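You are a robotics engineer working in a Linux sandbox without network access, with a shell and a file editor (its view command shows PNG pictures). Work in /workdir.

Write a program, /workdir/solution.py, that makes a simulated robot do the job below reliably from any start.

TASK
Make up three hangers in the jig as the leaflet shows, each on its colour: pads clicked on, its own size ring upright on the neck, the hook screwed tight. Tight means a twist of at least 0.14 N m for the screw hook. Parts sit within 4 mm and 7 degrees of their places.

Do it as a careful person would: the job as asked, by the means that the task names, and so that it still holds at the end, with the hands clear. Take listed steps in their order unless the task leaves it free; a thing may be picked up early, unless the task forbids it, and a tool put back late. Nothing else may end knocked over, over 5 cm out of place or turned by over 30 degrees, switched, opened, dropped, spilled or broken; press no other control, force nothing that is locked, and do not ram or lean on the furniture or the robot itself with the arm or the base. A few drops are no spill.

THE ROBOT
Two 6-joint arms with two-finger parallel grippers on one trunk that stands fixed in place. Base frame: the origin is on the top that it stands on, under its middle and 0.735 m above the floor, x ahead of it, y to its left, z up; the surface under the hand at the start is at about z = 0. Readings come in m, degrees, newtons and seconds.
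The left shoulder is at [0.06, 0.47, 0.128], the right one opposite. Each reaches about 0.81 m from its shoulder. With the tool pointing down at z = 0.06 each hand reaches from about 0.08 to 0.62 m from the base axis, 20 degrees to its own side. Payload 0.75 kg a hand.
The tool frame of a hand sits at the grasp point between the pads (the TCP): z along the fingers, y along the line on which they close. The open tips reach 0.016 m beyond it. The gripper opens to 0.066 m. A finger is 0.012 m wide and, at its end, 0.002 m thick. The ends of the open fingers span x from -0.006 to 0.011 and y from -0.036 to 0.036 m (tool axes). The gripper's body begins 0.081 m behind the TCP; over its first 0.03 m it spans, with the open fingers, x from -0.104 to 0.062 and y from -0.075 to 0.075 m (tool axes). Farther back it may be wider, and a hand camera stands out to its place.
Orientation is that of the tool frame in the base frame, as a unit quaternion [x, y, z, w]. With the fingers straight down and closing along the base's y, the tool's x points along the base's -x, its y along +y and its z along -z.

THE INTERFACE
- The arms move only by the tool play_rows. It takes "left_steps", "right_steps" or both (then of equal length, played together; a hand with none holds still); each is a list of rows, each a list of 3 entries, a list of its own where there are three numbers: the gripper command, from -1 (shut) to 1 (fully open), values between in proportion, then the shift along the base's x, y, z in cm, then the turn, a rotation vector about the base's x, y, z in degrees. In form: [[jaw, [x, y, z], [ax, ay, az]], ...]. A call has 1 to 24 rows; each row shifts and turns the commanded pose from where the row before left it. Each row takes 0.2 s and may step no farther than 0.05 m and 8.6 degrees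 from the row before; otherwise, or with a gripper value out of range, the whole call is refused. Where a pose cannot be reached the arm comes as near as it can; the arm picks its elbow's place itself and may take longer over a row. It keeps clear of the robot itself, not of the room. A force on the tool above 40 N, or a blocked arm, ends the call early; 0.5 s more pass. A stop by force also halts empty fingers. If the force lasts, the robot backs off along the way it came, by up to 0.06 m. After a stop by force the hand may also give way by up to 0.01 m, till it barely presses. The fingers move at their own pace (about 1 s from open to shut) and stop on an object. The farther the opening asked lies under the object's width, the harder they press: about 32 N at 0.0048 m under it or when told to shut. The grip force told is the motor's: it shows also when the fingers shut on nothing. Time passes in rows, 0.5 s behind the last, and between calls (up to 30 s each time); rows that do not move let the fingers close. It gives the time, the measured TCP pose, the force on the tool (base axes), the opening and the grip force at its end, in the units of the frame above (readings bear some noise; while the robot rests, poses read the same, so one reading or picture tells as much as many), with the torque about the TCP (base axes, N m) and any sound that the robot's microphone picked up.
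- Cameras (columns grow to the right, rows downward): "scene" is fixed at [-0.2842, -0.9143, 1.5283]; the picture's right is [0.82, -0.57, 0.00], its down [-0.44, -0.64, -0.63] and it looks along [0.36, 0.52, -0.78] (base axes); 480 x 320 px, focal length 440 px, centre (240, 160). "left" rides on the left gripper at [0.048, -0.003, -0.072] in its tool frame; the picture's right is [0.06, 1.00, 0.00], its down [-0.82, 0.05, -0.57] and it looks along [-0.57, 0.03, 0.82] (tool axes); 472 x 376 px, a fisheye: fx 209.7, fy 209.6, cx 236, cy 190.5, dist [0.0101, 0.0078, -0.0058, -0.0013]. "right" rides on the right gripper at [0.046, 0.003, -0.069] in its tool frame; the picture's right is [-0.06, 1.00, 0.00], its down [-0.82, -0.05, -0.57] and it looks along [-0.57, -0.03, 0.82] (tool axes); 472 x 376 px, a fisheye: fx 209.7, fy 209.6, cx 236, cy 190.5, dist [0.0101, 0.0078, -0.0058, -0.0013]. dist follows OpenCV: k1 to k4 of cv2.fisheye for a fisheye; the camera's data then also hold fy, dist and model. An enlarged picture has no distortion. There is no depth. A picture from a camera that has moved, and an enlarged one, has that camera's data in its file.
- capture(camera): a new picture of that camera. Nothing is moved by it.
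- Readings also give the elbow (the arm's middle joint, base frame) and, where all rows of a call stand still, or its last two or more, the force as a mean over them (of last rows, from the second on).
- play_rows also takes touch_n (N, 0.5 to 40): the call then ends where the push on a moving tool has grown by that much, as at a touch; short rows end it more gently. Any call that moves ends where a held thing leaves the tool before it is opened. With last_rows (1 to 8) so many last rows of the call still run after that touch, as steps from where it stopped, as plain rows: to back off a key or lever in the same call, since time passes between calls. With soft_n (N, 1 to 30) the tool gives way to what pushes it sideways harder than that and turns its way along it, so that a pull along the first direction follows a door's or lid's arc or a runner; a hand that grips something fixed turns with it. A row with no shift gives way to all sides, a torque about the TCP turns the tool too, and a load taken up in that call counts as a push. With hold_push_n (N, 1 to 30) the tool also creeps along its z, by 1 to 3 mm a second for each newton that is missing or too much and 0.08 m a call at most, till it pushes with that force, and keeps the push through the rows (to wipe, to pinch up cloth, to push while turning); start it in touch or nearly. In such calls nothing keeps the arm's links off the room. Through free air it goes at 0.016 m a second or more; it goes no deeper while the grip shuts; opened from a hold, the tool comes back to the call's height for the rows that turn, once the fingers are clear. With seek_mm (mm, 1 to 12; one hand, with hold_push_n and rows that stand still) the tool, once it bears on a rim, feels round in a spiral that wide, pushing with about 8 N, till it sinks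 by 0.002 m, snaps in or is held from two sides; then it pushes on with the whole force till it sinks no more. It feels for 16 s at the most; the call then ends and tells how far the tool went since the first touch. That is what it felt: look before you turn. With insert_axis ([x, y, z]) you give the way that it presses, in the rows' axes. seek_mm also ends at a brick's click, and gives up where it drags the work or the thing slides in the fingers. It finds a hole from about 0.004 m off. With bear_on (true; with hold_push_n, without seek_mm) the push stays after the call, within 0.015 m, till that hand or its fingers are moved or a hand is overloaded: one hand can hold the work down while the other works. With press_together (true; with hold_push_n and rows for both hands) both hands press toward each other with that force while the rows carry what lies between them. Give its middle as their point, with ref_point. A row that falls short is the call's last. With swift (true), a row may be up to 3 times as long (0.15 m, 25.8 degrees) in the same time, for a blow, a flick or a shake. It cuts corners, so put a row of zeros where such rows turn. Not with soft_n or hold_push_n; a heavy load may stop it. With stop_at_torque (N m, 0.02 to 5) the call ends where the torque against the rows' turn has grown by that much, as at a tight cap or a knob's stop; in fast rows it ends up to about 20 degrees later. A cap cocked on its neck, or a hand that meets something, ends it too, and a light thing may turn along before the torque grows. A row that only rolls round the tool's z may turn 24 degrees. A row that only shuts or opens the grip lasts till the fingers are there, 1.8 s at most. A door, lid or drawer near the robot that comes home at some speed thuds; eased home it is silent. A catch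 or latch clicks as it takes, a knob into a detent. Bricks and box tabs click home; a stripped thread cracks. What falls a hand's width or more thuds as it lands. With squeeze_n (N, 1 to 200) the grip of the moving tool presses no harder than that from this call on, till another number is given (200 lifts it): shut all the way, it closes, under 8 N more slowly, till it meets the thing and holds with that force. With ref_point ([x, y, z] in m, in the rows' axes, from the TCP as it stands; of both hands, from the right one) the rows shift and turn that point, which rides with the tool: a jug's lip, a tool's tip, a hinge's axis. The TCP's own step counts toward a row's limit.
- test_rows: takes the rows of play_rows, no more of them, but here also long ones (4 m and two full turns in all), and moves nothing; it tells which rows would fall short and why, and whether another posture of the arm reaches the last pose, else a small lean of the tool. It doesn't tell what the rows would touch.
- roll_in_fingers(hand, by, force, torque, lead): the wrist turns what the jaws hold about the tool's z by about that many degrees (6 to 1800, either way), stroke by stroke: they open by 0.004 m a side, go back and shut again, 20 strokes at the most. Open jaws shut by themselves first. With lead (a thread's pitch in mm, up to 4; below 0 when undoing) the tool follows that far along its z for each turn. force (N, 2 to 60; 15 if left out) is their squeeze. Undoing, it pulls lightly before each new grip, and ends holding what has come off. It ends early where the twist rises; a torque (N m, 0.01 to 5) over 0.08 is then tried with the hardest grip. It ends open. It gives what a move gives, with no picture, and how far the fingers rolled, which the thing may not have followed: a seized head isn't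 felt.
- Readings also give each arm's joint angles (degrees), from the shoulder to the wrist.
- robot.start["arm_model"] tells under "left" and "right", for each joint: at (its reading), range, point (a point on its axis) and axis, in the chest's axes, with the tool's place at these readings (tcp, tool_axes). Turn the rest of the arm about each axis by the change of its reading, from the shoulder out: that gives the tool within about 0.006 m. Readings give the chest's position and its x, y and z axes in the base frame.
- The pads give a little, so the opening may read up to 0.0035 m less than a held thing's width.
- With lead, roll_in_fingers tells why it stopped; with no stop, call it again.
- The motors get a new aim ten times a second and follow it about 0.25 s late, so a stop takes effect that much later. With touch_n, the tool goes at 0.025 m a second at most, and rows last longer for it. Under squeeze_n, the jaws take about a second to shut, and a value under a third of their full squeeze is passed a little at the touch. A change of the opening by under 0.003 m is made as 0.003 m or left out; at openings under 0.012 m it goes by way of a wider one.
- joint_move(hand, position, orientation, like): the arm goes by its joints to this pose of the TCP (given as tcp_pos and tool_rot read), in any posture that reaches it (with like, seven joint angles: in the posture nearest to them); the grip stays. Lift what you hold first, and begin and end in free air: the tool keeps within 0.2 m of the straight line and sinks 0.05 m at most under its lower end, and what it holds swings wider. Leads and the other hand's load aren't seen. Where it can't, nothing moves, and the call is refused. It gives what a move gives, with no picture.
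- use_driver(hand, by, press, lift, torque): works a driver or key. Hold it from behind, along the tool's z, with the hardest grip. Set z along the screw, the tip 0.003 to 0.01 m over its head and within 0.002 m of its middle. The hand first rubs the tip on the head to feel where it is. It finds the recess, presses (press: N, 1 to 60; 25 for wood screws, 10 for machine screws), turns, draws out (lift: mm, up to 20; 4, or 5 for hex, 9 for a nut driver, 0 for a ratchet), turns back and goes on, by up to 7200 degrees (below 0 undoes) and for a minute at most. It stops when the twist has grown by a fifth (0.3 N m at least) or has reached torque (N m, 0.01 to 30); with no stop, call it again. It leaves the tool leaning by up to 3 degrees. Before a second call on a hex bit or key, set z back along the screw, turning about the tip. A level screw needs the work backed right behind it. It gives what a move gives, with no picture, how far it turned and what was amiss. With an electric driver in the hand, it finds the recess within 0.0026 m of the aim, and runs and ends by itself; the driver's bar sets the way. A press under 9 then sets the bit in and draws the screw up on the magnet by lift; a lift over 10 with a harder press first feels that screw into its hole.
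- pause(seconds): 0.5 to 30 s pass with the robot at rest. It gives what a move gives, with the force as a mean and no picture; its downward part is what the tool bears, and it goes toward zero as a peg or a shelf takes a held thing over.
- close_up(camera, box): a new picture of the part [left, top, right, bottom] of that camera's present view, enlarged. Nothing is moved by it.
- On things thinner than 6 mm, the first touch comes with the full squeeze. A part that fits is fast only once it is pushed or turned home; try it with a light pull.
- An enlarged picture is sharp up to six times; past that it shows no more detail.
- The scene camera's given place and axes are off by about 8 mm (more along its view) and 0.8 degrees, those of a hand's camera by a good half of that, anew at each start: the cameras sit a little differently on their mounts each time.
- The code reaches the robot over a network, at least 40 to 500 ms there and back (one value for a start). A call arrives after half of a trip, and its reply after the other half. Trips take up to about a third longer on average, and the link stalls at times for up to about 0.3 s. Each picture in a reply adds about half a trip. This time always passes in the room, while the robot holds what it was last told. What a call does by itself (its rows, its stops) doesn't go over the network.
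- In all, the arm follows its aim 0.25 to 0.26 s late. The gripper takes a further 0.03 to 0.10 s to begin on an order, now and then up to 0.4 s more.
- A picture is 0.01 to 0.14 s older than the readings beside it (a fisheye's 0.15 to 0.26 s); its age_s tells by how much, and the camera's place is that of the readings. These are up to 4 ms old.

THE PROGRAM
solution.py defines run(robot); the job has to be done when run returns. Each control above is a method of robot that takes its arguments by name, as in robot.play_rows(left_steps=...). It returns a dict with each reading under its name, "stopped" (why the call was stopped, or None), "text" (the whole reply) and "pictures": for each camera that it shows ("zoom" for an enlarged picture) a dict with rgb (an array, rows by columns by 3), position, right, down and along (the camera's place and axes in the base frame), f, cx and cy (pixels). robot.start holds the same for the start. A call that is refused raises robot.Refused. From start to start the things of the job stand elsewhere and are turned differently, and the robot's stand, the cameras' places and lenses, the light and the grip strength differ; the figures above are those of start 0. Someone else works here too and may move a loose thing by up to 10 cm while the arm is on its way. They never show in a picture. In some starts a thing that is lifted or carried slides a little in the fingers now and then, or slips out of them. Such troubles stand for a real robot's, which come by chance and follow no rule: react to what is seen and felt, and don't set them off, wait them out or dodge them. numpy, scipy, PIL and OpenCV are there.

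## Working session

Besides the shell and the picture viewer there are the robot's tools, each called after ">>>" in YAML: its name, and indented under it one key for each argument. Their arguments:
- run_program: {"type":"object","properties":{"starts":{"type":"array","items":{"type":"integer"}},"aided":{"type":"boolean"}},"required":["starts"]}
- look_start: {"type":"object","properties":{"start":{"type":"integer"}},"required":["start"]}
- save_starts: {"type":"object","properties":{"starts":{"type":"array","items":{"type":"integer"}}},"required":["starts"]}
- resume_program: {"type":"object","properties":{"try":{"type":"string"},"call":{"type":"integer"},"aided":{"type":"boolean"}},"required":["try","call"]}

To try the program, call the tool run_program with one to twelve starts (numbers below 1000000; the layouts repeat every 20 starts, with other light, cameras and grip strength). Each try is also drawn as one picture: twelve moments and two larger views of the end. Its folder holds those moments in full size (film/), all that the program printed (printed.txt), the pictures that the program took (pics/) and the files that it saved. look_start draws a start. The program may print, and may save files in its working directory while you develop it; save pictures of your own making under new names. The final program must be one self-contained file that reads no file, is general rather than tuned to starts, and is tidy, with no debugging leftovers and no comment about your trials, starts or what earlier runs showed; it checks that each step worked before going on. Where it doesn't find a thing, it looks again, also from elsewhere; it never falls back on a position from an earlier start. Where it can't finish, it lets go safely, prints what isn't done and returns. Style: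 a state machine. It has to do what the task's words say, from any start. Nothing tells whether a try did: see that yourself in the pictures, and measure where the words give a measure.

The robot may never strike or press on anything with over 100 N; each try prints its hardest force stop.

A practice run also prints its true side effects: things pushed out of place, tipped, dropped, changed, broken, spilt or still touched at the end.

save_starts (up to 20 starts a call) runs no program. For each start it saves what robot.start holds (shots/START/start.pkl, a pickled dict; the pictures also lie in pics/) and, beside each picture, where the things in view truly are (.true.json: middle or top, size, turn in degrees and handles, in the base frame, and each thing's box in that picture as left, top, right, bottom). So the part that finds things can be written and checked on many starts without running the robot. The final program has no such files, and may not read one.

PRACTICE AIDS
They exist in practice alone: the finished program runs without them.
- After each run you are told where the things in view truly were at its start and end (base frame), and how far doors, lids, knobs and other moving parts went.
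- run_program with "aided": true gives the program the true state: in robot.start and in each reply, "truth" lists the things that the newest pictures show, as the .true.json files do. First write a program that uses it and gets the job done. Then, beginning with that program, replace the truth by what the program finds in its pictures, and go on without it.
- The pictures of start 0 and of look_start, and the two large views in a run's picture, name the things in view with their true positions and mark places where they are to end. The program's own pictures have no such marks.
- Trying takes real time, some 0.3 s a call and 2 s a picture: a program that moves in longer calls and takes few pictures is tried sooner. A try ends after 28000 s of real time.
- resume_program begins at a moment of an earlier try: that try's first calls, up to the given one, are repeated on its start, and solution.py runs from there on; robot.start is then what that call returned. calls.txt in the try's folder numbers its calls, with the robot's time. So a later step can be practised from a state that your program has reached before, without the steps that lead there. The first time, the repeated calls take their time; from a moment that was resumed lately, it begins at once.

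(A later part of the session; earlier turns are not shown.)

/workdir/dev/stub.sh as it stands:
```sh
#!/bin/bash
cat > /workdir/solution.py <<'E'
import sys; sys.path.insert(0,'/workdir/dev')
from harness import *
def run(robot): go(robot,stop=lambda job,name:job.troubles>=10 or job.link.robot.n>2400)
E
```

```bash
cd /workdir; cat src/i_find.py; cat src/h_kinds.py
```

```text
from h_kinds import *  # DEV


# ---------------------------------------------------------------------------------------------
# Hints of parts in a picture
# ---------------------------------------------------------------------------------------------

CELL = 1.25 * MM
WHY = [[(6, 9), (7.6, 4.2), (9.3, 9)], [(7.6, 4.2), (7.6, 0.4)]]
LETTERING = {
    YELLOW: [[(0.9, 6.5), (0.9, 7.8), (2.4, 8.7), (4, 7.8), (4, 6), (1, 2.5), (0.9, 0.8), (4.3, 0.8)], *WHY],
    RED: [[(3.5, 0.4), (3.5, 9), (2.9, 9), (0.6, 2.5), (4.5, 2.5)], *WHY],
    BLUE: [[(4, 7.2), (4, 8), (2.5, 8.7), (0.9, 7.8), (0.9, 1.6), (2.5, 0.7), (4.1, 1.6), (4.1, 4.3), (2.8, 5),
            (0.9, 4.3)], *WHY]}


class Overhead:
    """What a view shows of the table round a spot, redrawn as seen from straight above."""

    SIZE = 360

    def __init__(self, view, spot, height):
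        steps = (np.arange(self.SIZE) - self.SIZE / 2) * CELL
        self.points = np.stack(np.broadcast_arrays(spot[0] + steps, spot[1] + steps[:, None], height), -1)
        pixels = view.pixels(self.points)
        self.rgb = view.colours(pixels)
        self.clear = view.shows(pixels) & (np.linalg.norm((self.points - spot)[..., :2], axis=-1) < 0.2)

    def leave_out(self, hidden):
        """Blanks what a test of points finds hidden."""
        coarse = self.points[1::3, 1::3]
        blank = hidden(coarse.reshape(-1, 3)).reshape(coarse.shape[:2])
        self.clear &= ~blank.repeat(3, 0).repeat(3, 1)

    def matches(self, field, patterns, least, allowed=True):
        """Where a field of complex values agrees with one of the patterns: the spot and the pattern."""
        spectrum = np.fft.fft2((field * self.clear).astype(np.complex64))
        scores = []
        for points, values in patterns:
            kernel = np.zeros(field.shape, np.complex64)
            np.add.at(kernel, tuple(np.rint(points / CELL).astype(int).T[::-1]), values / len(values))
            scores.append(np.fft.ifft2(spectrum * np.fft.fft2(kernel).conj()).real)
        best = np.max(scores, 0)
        peaks = np.argwhere((best == cv2.dilate(best, np.ones((21, 21)))) & (best > least) & self.clear & allowed)
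        peaks = sorted(map(tuple, peaks), key=lambda peak: -best[peak])[:8]
        return [(self.points[peak], int(np.argmax([score[peak] for score in scores]))) for peak in peaks]

    def pads(self):
        """Pale patches of a pad's outline: their spots, each with the ways the pad may be turned."""
        yaws = range(0, 180, 15)
        patterns = [trace(pad_plan()[[*range(40), 0]], spin(Z * yaw)) for yaw in yaws]
        slopes = gradient(tint(self.rgb, PALE))
        red, _, blue = np.moveaxis(cv2.blur(self.rgb, (13, 13)), -1, 0)
        cream = (red > 0.95 * blue) & (red < 1.6 * blue) & (blue > 1.12 * np.median(blue[self.clear]))
        return [(spot, [turn(Z * yaws[n]) @ rest[:3, :3] for rest in PAD_KIND.rests])
                for spot, n in self.matches(blurred(-slopes / (np.abs(slopes) + 0.02), 1), patterns, 0.33, cream)]

    def hooks(self):
        """Thin lines of a hook's form: their spots, each with the way the hook is turned."""
        turns = [turn(Z * yaw) @ rest[:3, :3] for rest in HOOK_KIND.rests for yaw in range(0, 360, 8)]
        patterns = []
        for rotation in turns:
            place = pose(rotation=rotation) @ pose(-HOOK_KIND.middle)
            lines = trace(np.vstack([-Z * STUB, wire_path()]), place), trace([(-10, 0, 1.5), (10, 0, 1.5)], place)
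            points, rights = map(np.concatenate, zip(*lines))
            patterns.append((points, rights ** 2))
        shade = (100 * np.log((self.rgb[..., 2] + 22) / 22)).astype(np.uint8)
        slopes = gradient((shade - cv2.medianBlur(shade, 11).astype(np.float32)) / 100) ** 2
        field = blurred(slopes, 1.2) / (blurred(np.abs(slopes), 1.2).real + 0.003)
        return [(spot, [turns[n]]) for spot, n in self.matches(field, patterns, 0.44)]


def blurred(field, sigma):
    real, imaginary = (cv2.GaussianBlur(np.float32(part), (0, 0), sigma) for part in (field.real, field.imag))
    return real + 1j * imaginary


def gradient(image):
    image = cv2.GaussianBlur(image, (0, 0), 0.6)
    return (cv2.Sobel(image, cv2.CV_32F, 1, 0) + 1j * cv2.Sobel(image, cv2.CV_32F, 0, 1)) / 4


def trace(corners, place):
    """Points along a line on a shape as seen from above, and the direction to the right of each."""
    flat = put(place, np.asarray(corners) * MM)[:, :2]
    points, rights = [], []
    for a, b in zip(flat, flat[1:]):
        count = math.ceil(norm(b - a) / CELL)
        points += list(np.linspace(a, b, count, endpoint=False))
        rights += [-1j * complex(*unit(b - a))] * count
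    return np.array(points), np.array(rights)


def hanger_places(view, blob, ground):
    """The poses of a hanger whose ends are those of a patch of its colour."""
    flat = view.on_level(blob, np.median(ground.level(view.on_level(blob, 0.04))) + 14 * MM)
    along = flat @ np.linalg.svd(flat - flat.mean(0), full_matrices=False)[2][0]
    if not 0.2 < np.ptp(along) < 0.33:
        return []
    first, last = flat[along < along.min() + 8 * MM].mean(0), flat[along > along.max() - 8 * MM].mean(0)
    way = unit(last - first)
    middles = [(first + last) / 2] + [first + 0.136 * way, last - 0.136 * way] * int(np.ptp(along) < 0.265)
    upright, flat = (rest[:3, :3] for rest in HANGER_KIND.rests)
    return [pose(middle, turn(Z * heading(way)) @ rotation) @ pose(-Z * 14 * MM)
            for middle in middles for rotation in (upright, flat, turn(Z * 180) @ flat)]


def hook_score(fit, scale):
    """How well the worst stretches of a hook show: by their rims, and as grey bands that stand out.

    The rim of polished wire mirrors what lies behind it, so that its edges alone tell too little.
    """
    outline = fit.outlines[0]
    height = outline.local[:, 2] / MM
    radius = np.where(height < 0, 3, WIRE)[:, None]
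    steps = (np.linspace(-1, 1, 23) * (radius + 2.3) - radius) * MM * scale
    line = outline.pixels[:, None] + steps[..., None] * outline.across[:, None]
    rgb = np.mean([outline.view.colours(line + t * MM * scale * outline.along[:, None]) for t in (-0.3, 0, 0.3)], 0)
    shade = np.log(rgb.sum(2) + 30)
    sides, inner = np.stack([shade[:, :4], shade[:, -4:]], 1), shade[:, 7:-7]
    contrast = np.maximum(inner.max(1) - sides.mean(2).max(1), sides.mean(2).min(1) - inner.min(1))
    gleam = rgb[np.arange(len(rgb)), 7 + inner.argmax(1)]
    band = (contrast > 0.06 + np.ptp(sides, axis=2).min(1)) & (np.ptp(gleam, axis=1) < 0.15 * (gleam.sum(1) + 30))

    def shares(found, stretches):
        chosen = [(height > low) & (height < high) for low, high in stretches]
        return sorted(found[rows].mean() for rows in chosen if rows.sum() > 6) or [0.0]

    return (0.65 * shares(fit.misses < max(0.9 * MM * scale, 1.5), ((-13, 32), (32, 80)))[0]
            + 0.35 * np.mean(shares(band, ((-11, -1), (6, 21), (23, 35), (35, 80)))[:2]))


def lettering_sense(view, ring):
    """1 where a view shows the ring's lettering upright, -1 where upside down, 0 where it cannot tell."""
    step = 0.25
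    label = np.zeros((44, 48), np.float32)
    for stroke in LETTERING[ring.colour]:
        cv2.polylines(label, [np.int32((np.multiply(stroke, (1, -1)) + (0.9, 10.1)) / step)], False, 1, 6)
    label = cv2.GaussianBlur(label, (0, 0), 1.2)
    around = np.arange(0, 7.5, step / RING_RADIUS)
    outward = np.column_stack([np.cos(around), np.sin(around), 0 * around])
    heights = np.arange(RING_TOP - 0.8, 0.7, -step)
    wall = put(ring.place, (outward * RING_RADIUS + heights[:, None, None] * Z) * MM)
    pixels = view.pixels(wall)
    seen = (unit(view.frame[:3, 3] - wall) * (outward @ ring.place[:3, :3].T)).sum(-1) > 0.2
    seen &= view.shows(pixels) & ~view.screened(wall.reshape(-1, 3)).reshape(seen.shape)
    whole = cv2.matchTemplate(np.float32(seen), np.ones_like(label), cv2.TM_CCORR) > 0.92 * label.size
    ink = np.float32(-tint(view.colours(pixels), ring.colour))
    up, down = ((cv2.matchTemplate(ink, np.ascontiguousarray(form), cv2.TM_CCOEFF_NORMED) * whole).max()
                for form in (label, label[::-1, ::-1]))
    return int(np.sign(up - down)) if max(up, down) > 0.6 and abs(up - down) > 0.12 else 0


# ---------------------------------------------------------------------------------------------
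# What stands where
# ---------------------------------------------------------------------------------------------

class Scene:
    def __init__(self, arms):
        left, right = (arm.kinematics.shoulder[:3, 3] for arm in arms)
        base = pose((left + right) / 2 * (X + Y), turn(Z * (heading(left - right) - 90)))
        bench = Room([(BENCH, np.eye(4))])
        self.supports = bench, bench.trimmed()
        self.fixtures = Room([(STAND, base @ pose(-X * SHOULDERS["left"]))], bench)
        self.ground = Room([(SURROUNDINGS, np.eye(4))], self.fixtures)
        self.backdrop = SURROUNDINGS
        self.parts = []

    def make_way(self, part):
        """The leaflet's stand has to end short of a part that is seen to lie there, on one side or another."""
        edges = (put(part.place, part.kind.hull) @ LEAFLET_SIDES.T).min(0) / MM
        cuts = np.where(np.eye(3), edges, LEAFLET_MOST)[edges > LEAFLET_LEAST]
        if len(cuts) and (edges < LEAFLET_MOST).all():
            ground = Room([(make_surroundings(*cut), np.eye(4)) for cut in cuts], self.fixtures)
            ground.heights = np.minimum(ground.heights, self.ground.heights)
            self.ground = ground

    def items(self, *without):
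        return [(part.shape, part.place) for part in self.parts if part not in without]

    def room(self, *without):
        return Room(self.items(*without), self.ground)

    def lacks(self, kind, colour):
        known = sum(part.kind is kind and part.colour == colour for part in self.parts)
        return known < kind.count / len(kind.shapes)

    def missing(self):
        return [(kind, colour) for kind in KINDS for colour in kind.shapes if self.lacks(kind, colour)]

    def hidden(self, view, points):
        """Which points lie behind or within things that are known."""
        hidden = view.screened(points)
        for shape, place in [(self.backdrop, np.eye(4)), *self.items()]:
            back = inv(place)
            hidden |= shape.blocks(put(back, points), put(back, view.frame[:3, 3]), 2 * MM)
        return hidden

    def match(self, view, part, places, shift, tilt, reach, loose=False, axes=None, favour=0.0):
        """Fits a part from each of the poses, and moves it to the best fit if that is good.

        shift (m) and tilt (degrees) are the doubt of the poses, in the given axes or the world's;
        reach (m) is the width of the search; favour, by how much a fit that is turned from the first pose has to win.
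        A loose part is expected to be at rest on what stands below. A pad has the same outline
        either way up, so of its poses the one that accounts for more edges is preferred.
        """
        kind, first = part.kind, places[0]
        scale = view.focal[0] / norm(put(first, kind.middle) - view.frame[:3, 3])
        reaches = [max(reach * scale / 2 ** n, 3) for n in range(5) if n < 3 or reach * scale / 2 ** n > 2]
        spread = np.concatenate([np.broadcast_to(shift, 3), np.broadcast_to(tilt, 3)])
        near = [(other.shape, other.place) for other in self.parts
                if other is not part and norm(other.centre - first[:3, 3]) < 0.2]

        def fitted(place, reaches, pitch=5, spread=spread):
            pivot = pose(put(place, kind.middle), axes)
            fit = Fit([view], [(part.shape, inv(pivot) @ place)], pivot, spread, reaches, near, pitch=pitch)
            fit.place = tidy(fit.motion @ place)
            fit.score = fit.share if fit.count < 25 or kind is not HOOK_KIND else hook_score(fit, scale)
            fit.good = fit.score > kind.least_share and fit.count > 24
            fit.rank = fit.score + 0.3 * math.log(fit.count + 1) * (loose and kind is PAD_KIND and fit.good)
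            fit.rank -= favour * min(gap(fit.place, first)[1] / 15, 1)
            return fit

        if len(places) > 3:
            rough = sorted((fitted(place, reaches[:3], 12) for place in places), key=lambda fit: -fit.rank)
            places, reaches = [fit.place for fit in rough[:3]], reaches[1:]
        fit = max((fitted(place, reaches) for place in places), key=lambda fit: fit.rank)
        if loose and kind is not HANGER_KIND:
            places = [self.resting(view, kind, fit.place[:3, :3], put(fit.place, kind.middle), support)
                      for support in self.supports]
            level = np.array([2 * MM, 2 * MM, 0.15 * MM, 0.4, 0.4, 6])
            rested = max((fitted(place, reaches[-3:], spread=level) for place in places), key=lambda fit: fit.score)
            fit = rested if rested.score > fit.score - 0.08 else fit
        fit.view, fit.scale = view, scale
        if fit.good:
            part.place, part.seen_from = fit.place, view.frame[:3, 3]
        return fit

    def confirm(self, view, part):
        """Finds a loose part again, whose distance the last view may have misjudged. Tells whether it is there."""
        kind, places, sight = part.kind, [part.place], unit(part.centre - part.seen_from)
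        if kind is PAD_KIND and abs(part.place[2, 2]) > 0.8:
            places.append(part.place @ about(kind.middle, turn(X * 180)))
        fit = self.match(view, part, places, 3 * MM, 6, 5 * MM, True)
        if fit.score < kind.least_share + 0.15:
            places = [pose(sight * depth * MM) @ places[0] for depth in (-15, -10, -5, 5, 10, 15)]
            deeper = self.match(view, part, places, 3 * MM, 6, 5 * MM, True)
            fit = deeper if deeper.score > max(fit.score + 0.08, kind.least_share + 0.08) else fit
        part.place = fit.place if fit.good else part.place
        return fit.good

    def resting(self, view, kind, rotation, spot, room):
        """The pose at rest of a part whose middle a view shows in line with a spot."""
        pixel = view.pixels(spot)
        place = kind.laid(rotation, spot * (X + Y) + Z * room.level(spot))
        for _ in range(2):
            centre = view.on_level(pixel, put(place, kind.middle)[2])
            place = kind.settled(pose(centre, rotation) @ pose(-kind.middle), room)
        return place

    def stands_out(self, fit):
        """Whether a fit holds on the edges that no known thing accounts for."""
        known = [Outline(fit.view, *item, pitch=2).pixels for item in [(BENCH, np.eye(4)), *self.items()]]
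        new = cKDTree(np.vstack(known)).query(fit.outlines[0].pixels)[0] > 2.5 * MM * fit.scale
        return (fit.misses[new] < 1.5).sum() > 0.4 * (new.sum() + 1)

    def examine(self, arm, kind, colour, places, view=None):
        """Looks closely at what may be a part. If it is one, and a new one, takes it in and returns it."""
        part = Part(kind, colour, places[0])
        if not self.lacks(kind, colour) or self.hidden(view or arm.view, put(places[0], kind.points)).mean() > 0.35:
            return None
        view = view or arm.look(np.vstack([put(place, kind.hull) for place in places]))
        fit = self.match(view, part, places, 5 * MM, 8, 14 * MM if kind is HANGER_KIND else 6 * MM, True)
        if (not fit.good or self.hidden(view, put(part.place, kind.points)).mean() > 0.5
                or kind is PAD_KIND and not self.stands_out(fit)):
            return None
        self.parts.append(part)
        self.make_way(part)
        self.read_top(view, part)
        return part

    def read_top(self, view, part):
        if not part.top_known:
            sense = lettering_sense(view, part)
            part.top_known = sense != 0
            if sense < 0:
                part.place = part.place @ about(part.kind.middle, turn(X * 180))

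    def paint_of(self, view, colour, bridge):
        """The patches of a colour that nothing known accounts for, joined over gaps of so many pixels."""
        mask = painted(cv2.GaussianBlur(view.rgb.astype(np.float32), (0, 0), 0.8), colour)
        pixels = np.argwhere(mask)[:, ::-1]
        on_plate = np.abs(view.on_level(pixels, PLATE_TOP * MM) / MM - X * PATCHES[colour] * PITCH)
        known = self.hidden(view, view.on_level(pixels, 0)) | (on_plate[:, :2] < (23, 48)).all(1)
        mask[tuple(pixels[known | ~view.shows(pixels)].T[::-1])] = False
        joined = blobs(cv2.dilate(np.uint8(mask), np.ones((bridge, bridge))), 1)
        patches = [blob[mask[blob[:, 1], blob[:, 0]]] for blob in joined]
        return sorted((patch for patch in patches if len(patch) > 40), key=len, reverse=True)

    def search(self, arm, spot, heights):
        """Looks, from where the arm is, for the missing parts round a spot, at about these heights."""
        whole = arm.overview(self.items())
        for colour in PATCHES:
            for bridge in (5, 31):
                for blob in self.paint_of(whole, colour, bridge)[:2] * self.lacks(HANGER_KIND, colour):
                    places = hanger_places(whole, blob, self.supports[0])
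                    if places:
                        self.examine(arm, HANGER_KIND, colour, places, whole)
        room = Room(self.items(), self.supports[0])
        turns = [np.eye(3)] + [turn(Z * yaw) @ turn(X * 90) for yaw in range(0, 180, 30)]
        for colour in PATCHES:
            for blob in self.paint_of(whole, colour, 3) * self.lacks(RING_KIND, colour):
                flat = whole.on_level(blob, 15 * MM)
                middle = (flat.min(0) + flat.max(0)) / 2
                if 18 * MM < np.ptp(flat, axis=0).max() < 45 * MM and norm(middle - spot) < 0.24:
                    places = [self.resting(whole, RING_KIND, rotation, middle, room) for rotation in turns]
                    tilted = [about(put(places[0], RING_KIND.middle), turn(turn(Z * yaw) @ X * 33)) @ places[0]
                              for yaw in range(0, 360, 60)]
                    self.examine(arm, RING_KIND, colour, places + tilted)
        if self.lacks(PAD_KIND, ANY) or self.lacks(HOOK_KIND, ANY):
            for view, height in itertools.product((arm.look(spot[None], 260), whole), heights):
                overhead = Overhead(view, spot, height)
                for kind, hints in ((PAD_KIND, overhead.pads), (HOOK_KIND, overhead.hooks)):
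                    if self.lacks(kind, ANY):
                        overhead.leave_out(lambda points: self.hidden(view, points))
                        for middle, turns in hints():
                            self.examine(arm, kind, ANY, [self.resting(view, kind, r, middle, room) for r in turns])
            self.search_sockets(arm, whole, spot)

    def search_sockets(self, arm, view, spot):
        """A hook that stands in a socket hides the socket's wooden top."""
        for x, y in SOCKETS:
            top = np.array([x, y, SOCKET_TOP]) * MM
            rim = top + circle(6.5, 0, 12) * MM
            pixels = view.pixels(rim)
            if norm(top - spot) < 0.2 and view.shows(pixels).all() and not self.hidden(view, rim).any():
                red, _, blue = view.colours(pixels[None])[0].T
                if np.median(red / (blue + 1)) < 1.7:
                    self.examine(arm, HOOK_KIND, ANY, [pose(top, turn(Z * yaw)) for yaw in range(0, 360, 20)])
from g_setup import *  # DEV


# ---------------------------------------------------------------------------------------------
# Kinds of parts: how they can lie, and how they can be held
# ---------------------------------------------------------------------------------------------

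TIP = np.array([3.5, 0, 16]) * MM
FIRST_TURN = 13
TIPPINGS = [np.array([turn((a * step, b * step, 0)) for a in range(-2, 3) for b in range(-2, 3)])
            for step in (3, 3, 3, 3, 3, 3, 1, 0.5)]


def pinches(point, closing, leans, width, cost=0.0, depth=0.0, along=-Z):
    """Grips that close along a line through a point, the fingers leaning about that line.

    The fingertips go past the point by depth. Each grip is (tool pose, width, cost).
    """
    grips = []
    for side, lean in itertools.product((1, -1), leans):
        fingers = turn(closing * lean) @ along
        rotation = np.column_stack([np.cross(side * closing, fingers), side * closing, fingers])
        grips.append((pose(np.multiply(point, MM) - rotation @ (TIP - Z * depth * MM), rotation), width * MM, cost))
    return grips


class Kind:
    """What parts of one sort have in common.

    rests lists how such a part can lie on a level top, as rotation vectors; the first two are steady.
    twins are the turns about its own z that leave it as good as it was; alike tells what they make of each grip.
    play are the small turns on its seat that a grip had best leave room for.
    least_share is how much of its outline a picture has to show where it is thought to be.
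    slack is by how many degrees it may seem askew on its seat; the tilt of a ring shows poorly.
    """

    def __init__(self, name, shapes, count, least_share, weight_at, rests, twins, grips, play=()):
        self.name, self.shapes, self.count, self.least_share = name, shapes, count, least_share
        self.slack = 15 if name == "ring" else 6.5
        self.middle = Z * weight_at * MM
        self.twins = np.array([spin(Z * yaw) for yaw in twins])
        self.play = np.array([np.eye(4), *map(spin, play)])
        self.grips, self.widths, self.costs = map(np.array, zip(*grips))
        flat = self.grips.reshape(-1, 16)
        self.alike = np.array([cKDTree(flat).query((twin @ self.grips).reshape(-1, 16))[1] for twin in self.twins])
        shape = next(iter(shapes.values()))
        self.hull = Lump(np.vstack([lump.points for lump in shape.lumps])).points
        points = np.vstack([self.hull, shape.samples[:, :3]])
        self.points = points[np.unique(np.floor(points / (3 * MM)), axis=0, return_index=True)[1]]
        self.rests = [self.laid(turn(vector), np.zeros(3)) for vector in rests]

    def laid(self, rotation, spot):
        """The pose, so turned, that has its middle over a spot and its lowest point at that height."""
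        return pose(spot - rotation @ self.middle * (X + Y) - Z * (self.hull @ rotation[2]).min(), rotation)

    def settled(self, place, room):
        """The pose into which the part tips from this one, on what stands below."""
        centre, rotation = put(place, self.middle), place[:3, :3]
        for tilts in TIPPINGS:
            spokes = (self.points - self.middle) @ np.swapaxes(tilts @ rotation, 1, 2)
            heights = (room.level(spokes + centre) - spokes[..., 2]).max(1)
            best = np.argmin(heights - 10 * MM * tilts[:, 2, 2])
            rotation = tilts[best] @ rotation
        return pose((*centre[:2], heights[best]), rotation) @ pose(-self.middle)


HANGER_KIND = Kind(
    "hanger", HANGERS, 3, 0.55, 33, [(0, 0, 0), (84, 0, 0)], (0, 180),
    [*pinches((27, 0, 51), Y, range(-20, 41, 10), 11.7), *pinches((-27, 0, 51), Y, range(-40, 21, 10), 11.7),
     *pinches((60, 0, 27), Y, range(-40, 41, 10), 11.7, 5), *pinches((-60, 0, 27), Y, range(-40, 41, 10), 11.7, 5),
     *pinches((0, 0, 81), X, (*range(-75, -29, 15), *range(30, 76, 15)), 14.9, 4, depth=3)])
PAD_KIND = Kind(
    "pad", {ANY: PAD}, 6, 0.56, 10, [(0, 0, 0), (180, 0, 0), (90, 0, 0), (0, 90, 0)], (0, 180),
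    [*pinches((0, 0, 4.5), Y, range(-50, 51, 10), 33.6), *pinches((0, 0, 8), Y, range(-50, 51, 10), 33.6, 1),
     *pinches((0, 0, 7), Y, (*range(-180, -59, 15), *range(60, 180, 15)), 33.6, 2, depth=2),
     *pinches((0, 0, 10), X, range(-180, 180, 15), 45, 3, depth=3),
     *(grip for skew in (-12, 12) for grip in pinches((0, 0, 7), turn(X * skew) @ Y, range(-180, 180, 15), 34, 6, 1,
                                                      turn(X * skew) @ -Z))])
RING_KIND = Kind(
    "ring", RINGS, 3, 0.55, RING_TOP / 2, [(0, 0, 0), (90, 0, 0)], range(0, 360, 15),
    [grip for yaw in range(0, 180, 15) for grip in
     pinches((0, 0, RING_TOP / 2), turn(Z * yaw) @ Y, range(-180, 180, 15), 27, depth=2.5)])
HOOK_KIND = Kind(
    "hook", {ANY: HOOK}, 3, 0.39, 24, [(99, 0, 0), (-99, 0, 0)], (0, 180),
    [*(grip for yaw in range(-30, 31, 10) for z, depth, cost in ((2.5, 5, 0), (1.5, 3, 2)) for grip in pinches(
        (0, 0, z), turn(Z * yaw) @ X, (*range(-135, -44, 10), *range(45, 136, 10)), 20, cost + abs(yaw) / 20, depth)),
     *pinches((0, 0, 15), X, (*range(-115, -44, 10), *range(45, 116, 10)), 2 * WIRE, 4, depth=3),
     *(grip for radial in hinge(1, -np.arange(-10, 191, 20)) @ X for grip in pinches(
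         LOOP_RADIUS * radial + LOOP_AT * Z, radial, (*range(-130, -49, 10), *range(50, 131, 10)), 2 * WIRE, 5,
         depth=1.2, along=-np.cross(radial, Y)))],
    [Z * -FIRST_TURN, X * 4, X * -4, Y * 4, Y * -4])
KINDS = (HANGER_KIND, PAD_KIND, RING_KIND, HOOK_KIND)


class Part:
    def __init__(self, kind, colour, place):
        self.kind, self.colour, self.place = kind, colour, place
        self.shape = kind.shapes[colour]
        self.seen_from = lifted(place, 0.3)[:3, 3]
        self.top_known = kind is not RING_KIND
        self.chances_to_shift = 0 if kind is HANGER_KIND else 2

    @property
    def centre(self):
        return put(self.place, self.kind.middle)
```

```bash
cd /workdir; cat src/j_plan.py; cat src/g_setup.py | sed -n 1,90p; cp -r src old/src_pre_batch95; bash dev/stub.sh; cat solution.py
```

```text
from i_find import *  # DEV


# ---------------------------------------------------------------------------------------------
# Choosing an arm and a grip, and a place to set a part down where one grip will not do
# ---------------------------------------------------------------------------------------------

APPROACH = 0.035
REGRIP = 4.0
REST_SPOTS = np.array([(-222, 0), (-222, -90), (-222, 90), (-60, -230), (40, -250), (-90, -330), (0, 240), (10, -350),
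                       (-222, -200), (0, 330), (-225, 200), (-235, -300)]) * MM
ASLANT = spin(X * 30)
PROPS = [*(((-BOARD[0] - 10.6, y, 0), 90) for y in range(-330, 271, 30)),
         *(((end * 95.3, y, BOARD_TOP), end * 90) for end in (-1, 1) for y in RACK)]


def strain(arm, room, tools, width):
    """How ill each tool pose suits the arm for taking or leaving a thing that wide; inf where it cannot."""
    flat = tools.reshape(-1, 4, 4)
    costs = np.full(len(flat), np.inf)
    chosen = np.flatnonzero(flat[:, 2, 2] < -0.1)
    ways = np.stack([flat[chosen], backed(flat[chosen], APPROACH), lifted(flat[chosen], APPROACH)])
    joints = arm.kinematics.joints(ways)
    slack = leeway(joints).min(0)
    for first in range(0, len(chosen), 2000):
        batch = first + np.flatnonzero(slack[first:first + 2000] > 1)
        for way, margin, under in ((0, 1 * MM, 0), (1, 3 * MM, 2 * MM), (2, 3 * MM, 2 * MM)):
            batch = batch[arm.clear(room, joints[way, batch], width + 7 * MM, margin, under)]
        roomy = arm.clear(room, joints[0, batch], width + 14 * MM, 4 * MM, 0)
        lean = np.degrees(np.arccos(-flat[chosen[batch], 2, 2].clip(-1, 1)))
        stretch = (62 - joints[:, batch, 2].min(0)).clip(0)
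        costs[chosen[batch]] = ((lean / 35) ** 2 + 2 * ~roomy + 4 / (1 + slack[batch] / 2) + (stretch / 8) ** 2
                                + arm.wariness(joints[0, batch]))
    return costs.reshape(tools.shape[:-2])


def grip_costs(arms, room, kind, places):
    """The strain for each place of a part, each arm and each grip."""
    costs = np.empty((len(places), len(arms), len(kind.grips)))
    for (n, arm), width in itertools.product(enumerate(arms), np.unique(kind.widths)):
        chosen = kind.widths == width
        costs[:, n, chosen] = strain(arm, room, places[:, None] @ kind.grips[chosen], width)
    return costs


def with_play(costs):
    """The first of these costs, raised where any of the others is out of the question."""
    return costs[0] + 1.5 * REGRIP * np.isinf(costs).any(0)


def aslant(places):
    return np.isclose(places[..., 2, 2], ASLANT[2, 2])


def propped_places(room, ground):
    """Poses of a pad on its side, in which the board's edge or the rack keeps it from rolling onto its dome."""
    places = [PAD_KIND.laid(turn(Z * yaw) @ turn(X * 90), np.multiply(spot, MM)) for spot, yaw in PROPS]
    return [place for place, points in ((place, put(place, PAD_KIND.points)) for place in places)
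            if (room.level(points, 0.012) == ground.level(points, 0.012)).all()]


def rest_places(room, ground, kind, spots=5):
    """Poses in which a part can be left on free and level spots. A pad may be left to tip onto its feet."""
    places = []
    for spot in REST_SPOTS:
        level = float(ground.level(spot))
        free = []
        for rest in kind.rests[:2] + [ASLANT] * (kind is PAD_KIND):
            span = 360 // len(kind.twins) if abs(rest[2, 2]) > 0.99 else 360
            for yaw in range(0, span, 30):
                place = kind.laid(turn(Z * yaw) @ rest[:3, :3], np.append(spot, level))
                points = put(place, kind.points)
                if room.level(points, 0.02).max() < level + MM and ground.level(points).min() > level - MM:
                    free.append(place)
        places += [free] * bool(free)
    return np.reshape(sum(places[:spots], propped_places(room, ground) if kind is PAD_KIND else []), (-1, 4, 4))


def ease(arms, room, part):
    """The least strain with which a part can be taken."""
    return (grip_costs(arms, room, part.kind, part.place[None]) + part.kind.costs).min()


class Move:
    """One part taken with one grip, to be left at a goal: its seat if final, else a place to rest.

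    frees is the part, if any, that is to be moved aside while this one is in the air.
    """

    def __init__(self, cost, part, arm, grip, goal, final):
        self.cost, self.part, self.arm, self.goal, self.final = cost, part, arm, goal, final
        self.grip, self.width = part.kind.grips[grip], part.kind.widths[grip]
        self.origin, self.unloadings, self.frees = part.place, 0, None


def plan_move(arms, scene, parts, goals=np.zeros((0, 4, 4))):
    """The best next move to bring one of the parts to one of the goals.

    Without goals, the part is only to be got out of the way. None if there is no move.
    A grip on bare wire will do to move a part aside, but is too unsteady for fitting it.
    """
    kind, room = parts[0].kind, scene.room(*parts)
    takes = np.array([grip_costs(arms, scene.room(part), kind, part.place[None])[0] for part in parts]) + kind.costs

    def with_twins(costs):
        return np.min([costs[..., alike] for alike in kind.alike], 0)

    def best(places, leaves, final):
        if not len(places):
            return Move(np.inf, parts[0], None, 0, None, final)
        totals = takes[:, None] + leaves
        part, place, arm, grip = np.unravel_index(np.argmin(totals), totals.shape)
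        return Move(totals.min(), parts[part], arms[arm], grip, places[place], final)

    leaves = with_twins(with_play([grip_costs(arms, room, kind, goals @ way) for way in kind.play]))
    leaves += np.where(kind.widths < 5 * MM, np.inf, 0)
    move = best(goals, leaves, True)
    if move.cost > takes.min() + REGRIP + 2 + leaves.min(initial=np.inf) or not np.isfinite(move.cost):
        rests = rest_places(scene.room(), scene.ground, kind)
        retakes = grip_costs(arms, room, kind, rests)
        stops = values = with_twins(retakes) + REGRIP * aslant(rests)[:, None, None]
        onward = leaves.min(0, initial=np.inf)
        for _ in range(3 * bool(len(goals))):
            values = stops + (retakes + kind.costs + onward).min((1, 2), keepdims=True) + REGRIP
            onward = np.minimum(onward, values.min(0, initial=np.inf))
        move = min(move, best(rests, values, False), key=lambda option: option.cost)
    return move if np.isfinite(move.cost) else None


def plan_lift(arms, scene, hanger, riders, part):
    """A move that takes a hanger out of the jig, so that the other hand can get at a part beside it."""
    costs = grip_costs(arms, scene.room(hanger), HANGER_KIND, hanger.place[None])[0] + HANGER_KIND.costs
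    costs += [[ease([helper], scene.room(part, hanger, *riders), part)] for helper in arms[::-1]]
    arm, grip = np.unravel_index(np.argmin(costs), costs.shape)
    move = Move(costs.min(), hanger, arms[arm], grip, hanger.place, True)
    move.frees = part
    return move


def crown(arm, room, hook):
    """The cost and the tool pose for turning a hook: the slot between the fingers over the top of its loop."""
    top = put(hook.place, Z * (LOOP_AT + LOOP_RADIUS) * MM)
    outward = unit((top - arm.kinematics.shoulder[:3, 3]) * (X + Y))
    for lean in range(0, 41, 2):
        along = turn(np.cross(outward, Z) * lean) @ -Z
        closing = unit(np.cross(along, hook.place[:3, 0]))
        tools = np.array([pose(top - along * 8 * MM, np.column_stack([np.cross(y, along), y, along]))
                          for y in (closing, -closing)])
        joints = arm.kinematics.joints(tools)
        first = np.argmin(np.where(joints[:, 5] < JOINT_LOW[5], np.inf, joints[:, 5]))
        stroke = np.linspace(joints[first], joints[first] * (1 - JOINT[5]) + JOINT[5] * JOINT_HIGH[5], 12)
        raised = arm.kinematics.joints(lifted(tools[first], APPROACH))
        if joints[first, 2] > 62 and leeway(raised) > -1 and arm.clear(room, stroke, 0.025, 2 * MM).all():
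            return lean, tools[first]
    return np.inf, None
from f_arm import *  # DEV


# ---------------------------------------------------------------------------------------------
# Finding the jig, and calibrating an arm on it
# ---------------------------------------------------------------------------------------------

def painted(rgb, colour):
    """Where a picture shows the paint of the parts of that colour."""
    r, g, b = np.moveaxis(rgb, -1, 0)
    total = r + g + b + 30
    if colour == YELLOW:
        return (g - b > 0.235 * total) & (r - g < 0.22 * total)
    if colour == RED:
        return (r - g > 0.26 * total) & (g - b < 0.1 * total)
    return b - r > 0.11 * total


def blobs(mask, least):
    """The pixels (column, row) of each patch of a mask."""
    count, labels, stats, _ = cv2.connectedComponentsWithStats(mask.astype(np.uint8))
    return [np.argwhere(labels == n)[:, ::-1] for n in range(1, count) if stats[n, cv2.CC_STAT_AREA] >= least]


def guess_jig(view):
    """Poses of the jig that go with the red and blue patches in a view, the likeliest first."""
    rgb = cv2.GaussianBlur(view.rgb.astype(np.float32), (0, 0), 1)
    patches = {}
    for colour in (RED, BLUE):
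        boxes = [cv2.minAreaRect(view.on_level(blob, PLATE_TOP * MM)[:, :2].astype(np.float32) / MM)
                 for blob in blobs(painted(rgb, colour), 120)]
        patches[colour] = [box for box in boxes if 25 < min(box[1]) < 60 and 50 < max(box[1]) < 120]
    guesses = []
    for red, blue in itertools.product(patches[RED], patches[BLUE]):
        way = np.subtract(blue[0], red[0])
        if abs(norm(way) - PITCH) < 25:
            whole = max(red, blue, key=lambda box: max(box[1]))
            yaw = heading(way) + wrap(whole[2] - heading(way), 90)
            place = pose((*np.multiply(whole[0], MM), 0), turn(Z * yaw)) @ pose(-X * PITCH * MM * (whole is blue))
            guesses.append((abs(norm(way) - PITCH), place))
    return [place for _, place in sorted(guesses, key=lambda guess: guess[0])]


def posture(arm, place, yaw=0.0, lean=0.0):
    """Joint angles for a pose in the robot's own frame; y and yaw count towards the arm's side."""
    side = np.sign(SHOULDERS[arm.side][1])
    return solve(pose(np.multiply(place, (1, side, 1)) - SHOULDERS[arm.side], pointing(side * yaw, lean)))


def park(arm):
    return posture(arm, (0.27, 0.5, 0.27), 0, 0)


def calibrate_camera(arm):
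    for place, yaw, lean in (((0.38, 0.40, 0.31), 10, 45), ((0.30, 0.50, 0.30), 40, 40), ((0.33, 0.3, 0.3), 0, 0)):
        joints = posture(arm, place, yaw, lean)
        arm.anchor(joints)
        arm.follow([joints], rest=2)
        if arm.find_mount():
            return
    raise Trouble(f"the {arm.side} camera does not show its fingers")


def find_jig(arm):
    tilts = [spin(axis * 4 * way) for axis in (Z, X, Y) for way in (1, -1)]
    for place, yaw in (((0.29, 0.09, 0.25), -10), ((0.24, 0.03, 0.25), -30), ((0.33, 0.25, 0.27), -45),
                       ((0.2, 0.15, 0.3), 0)):
        arm.follow([posture(arm, place, yaw)], rest=2)
        arm.kinematics = Kinematics(pose(SHOULDERS[arm.side]))
        view = arm.look()
        for jig in guess_jig(view):
            arm.kinematics = Kinematics(inv(jig) @ pose(SHOULDERS[arm.side]))
            arm.pose_view(view)
            pivots = [inv(view.tool) @ tilt @ view.tool for tilt in tilts]
            if arm.take_bearings(view, guesses=[np.eye(4), *pivots]):
                return
    raise Trouble("the jig is not in sight")


def calibrate_joints(arm):
    """Looks at the jig from different postures."""
    find_jig(arm)
    found = 0
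    nods = [spin(axis * 3 * way) for axis in (Z, X, Y) for way in (1, -1)]
    for place, yaw, lean in (((0.34, 0.10, 0.22), -60, 10), ((0.36, 0.20, 0.21), -90, 30), ((0.3, 0.02, 0.21), 45, -20),
                             ((0.24, 0.12, 0.21), 0, 25), ((0.37, 0.13, 0.21), -150, 5), ((0.38, 0.05, 0.23), -20, 15)):
        arm.follow([posture(arm, place, yaw, lean)], rest=2)
        found += arm.take_bearings(arm.look(), guesses=[np.eye(4), *nods])
    if found < 3:
        raise Trouble(f"the {arm.side} arm could not be calibrated")
import sys; sys.path.insert(0,'/workdir/dev')
from harness import *
def run(robot): go(robot,stop=lambda job,name:job.troubles>=10 or job.link.robot.n>2400)
```

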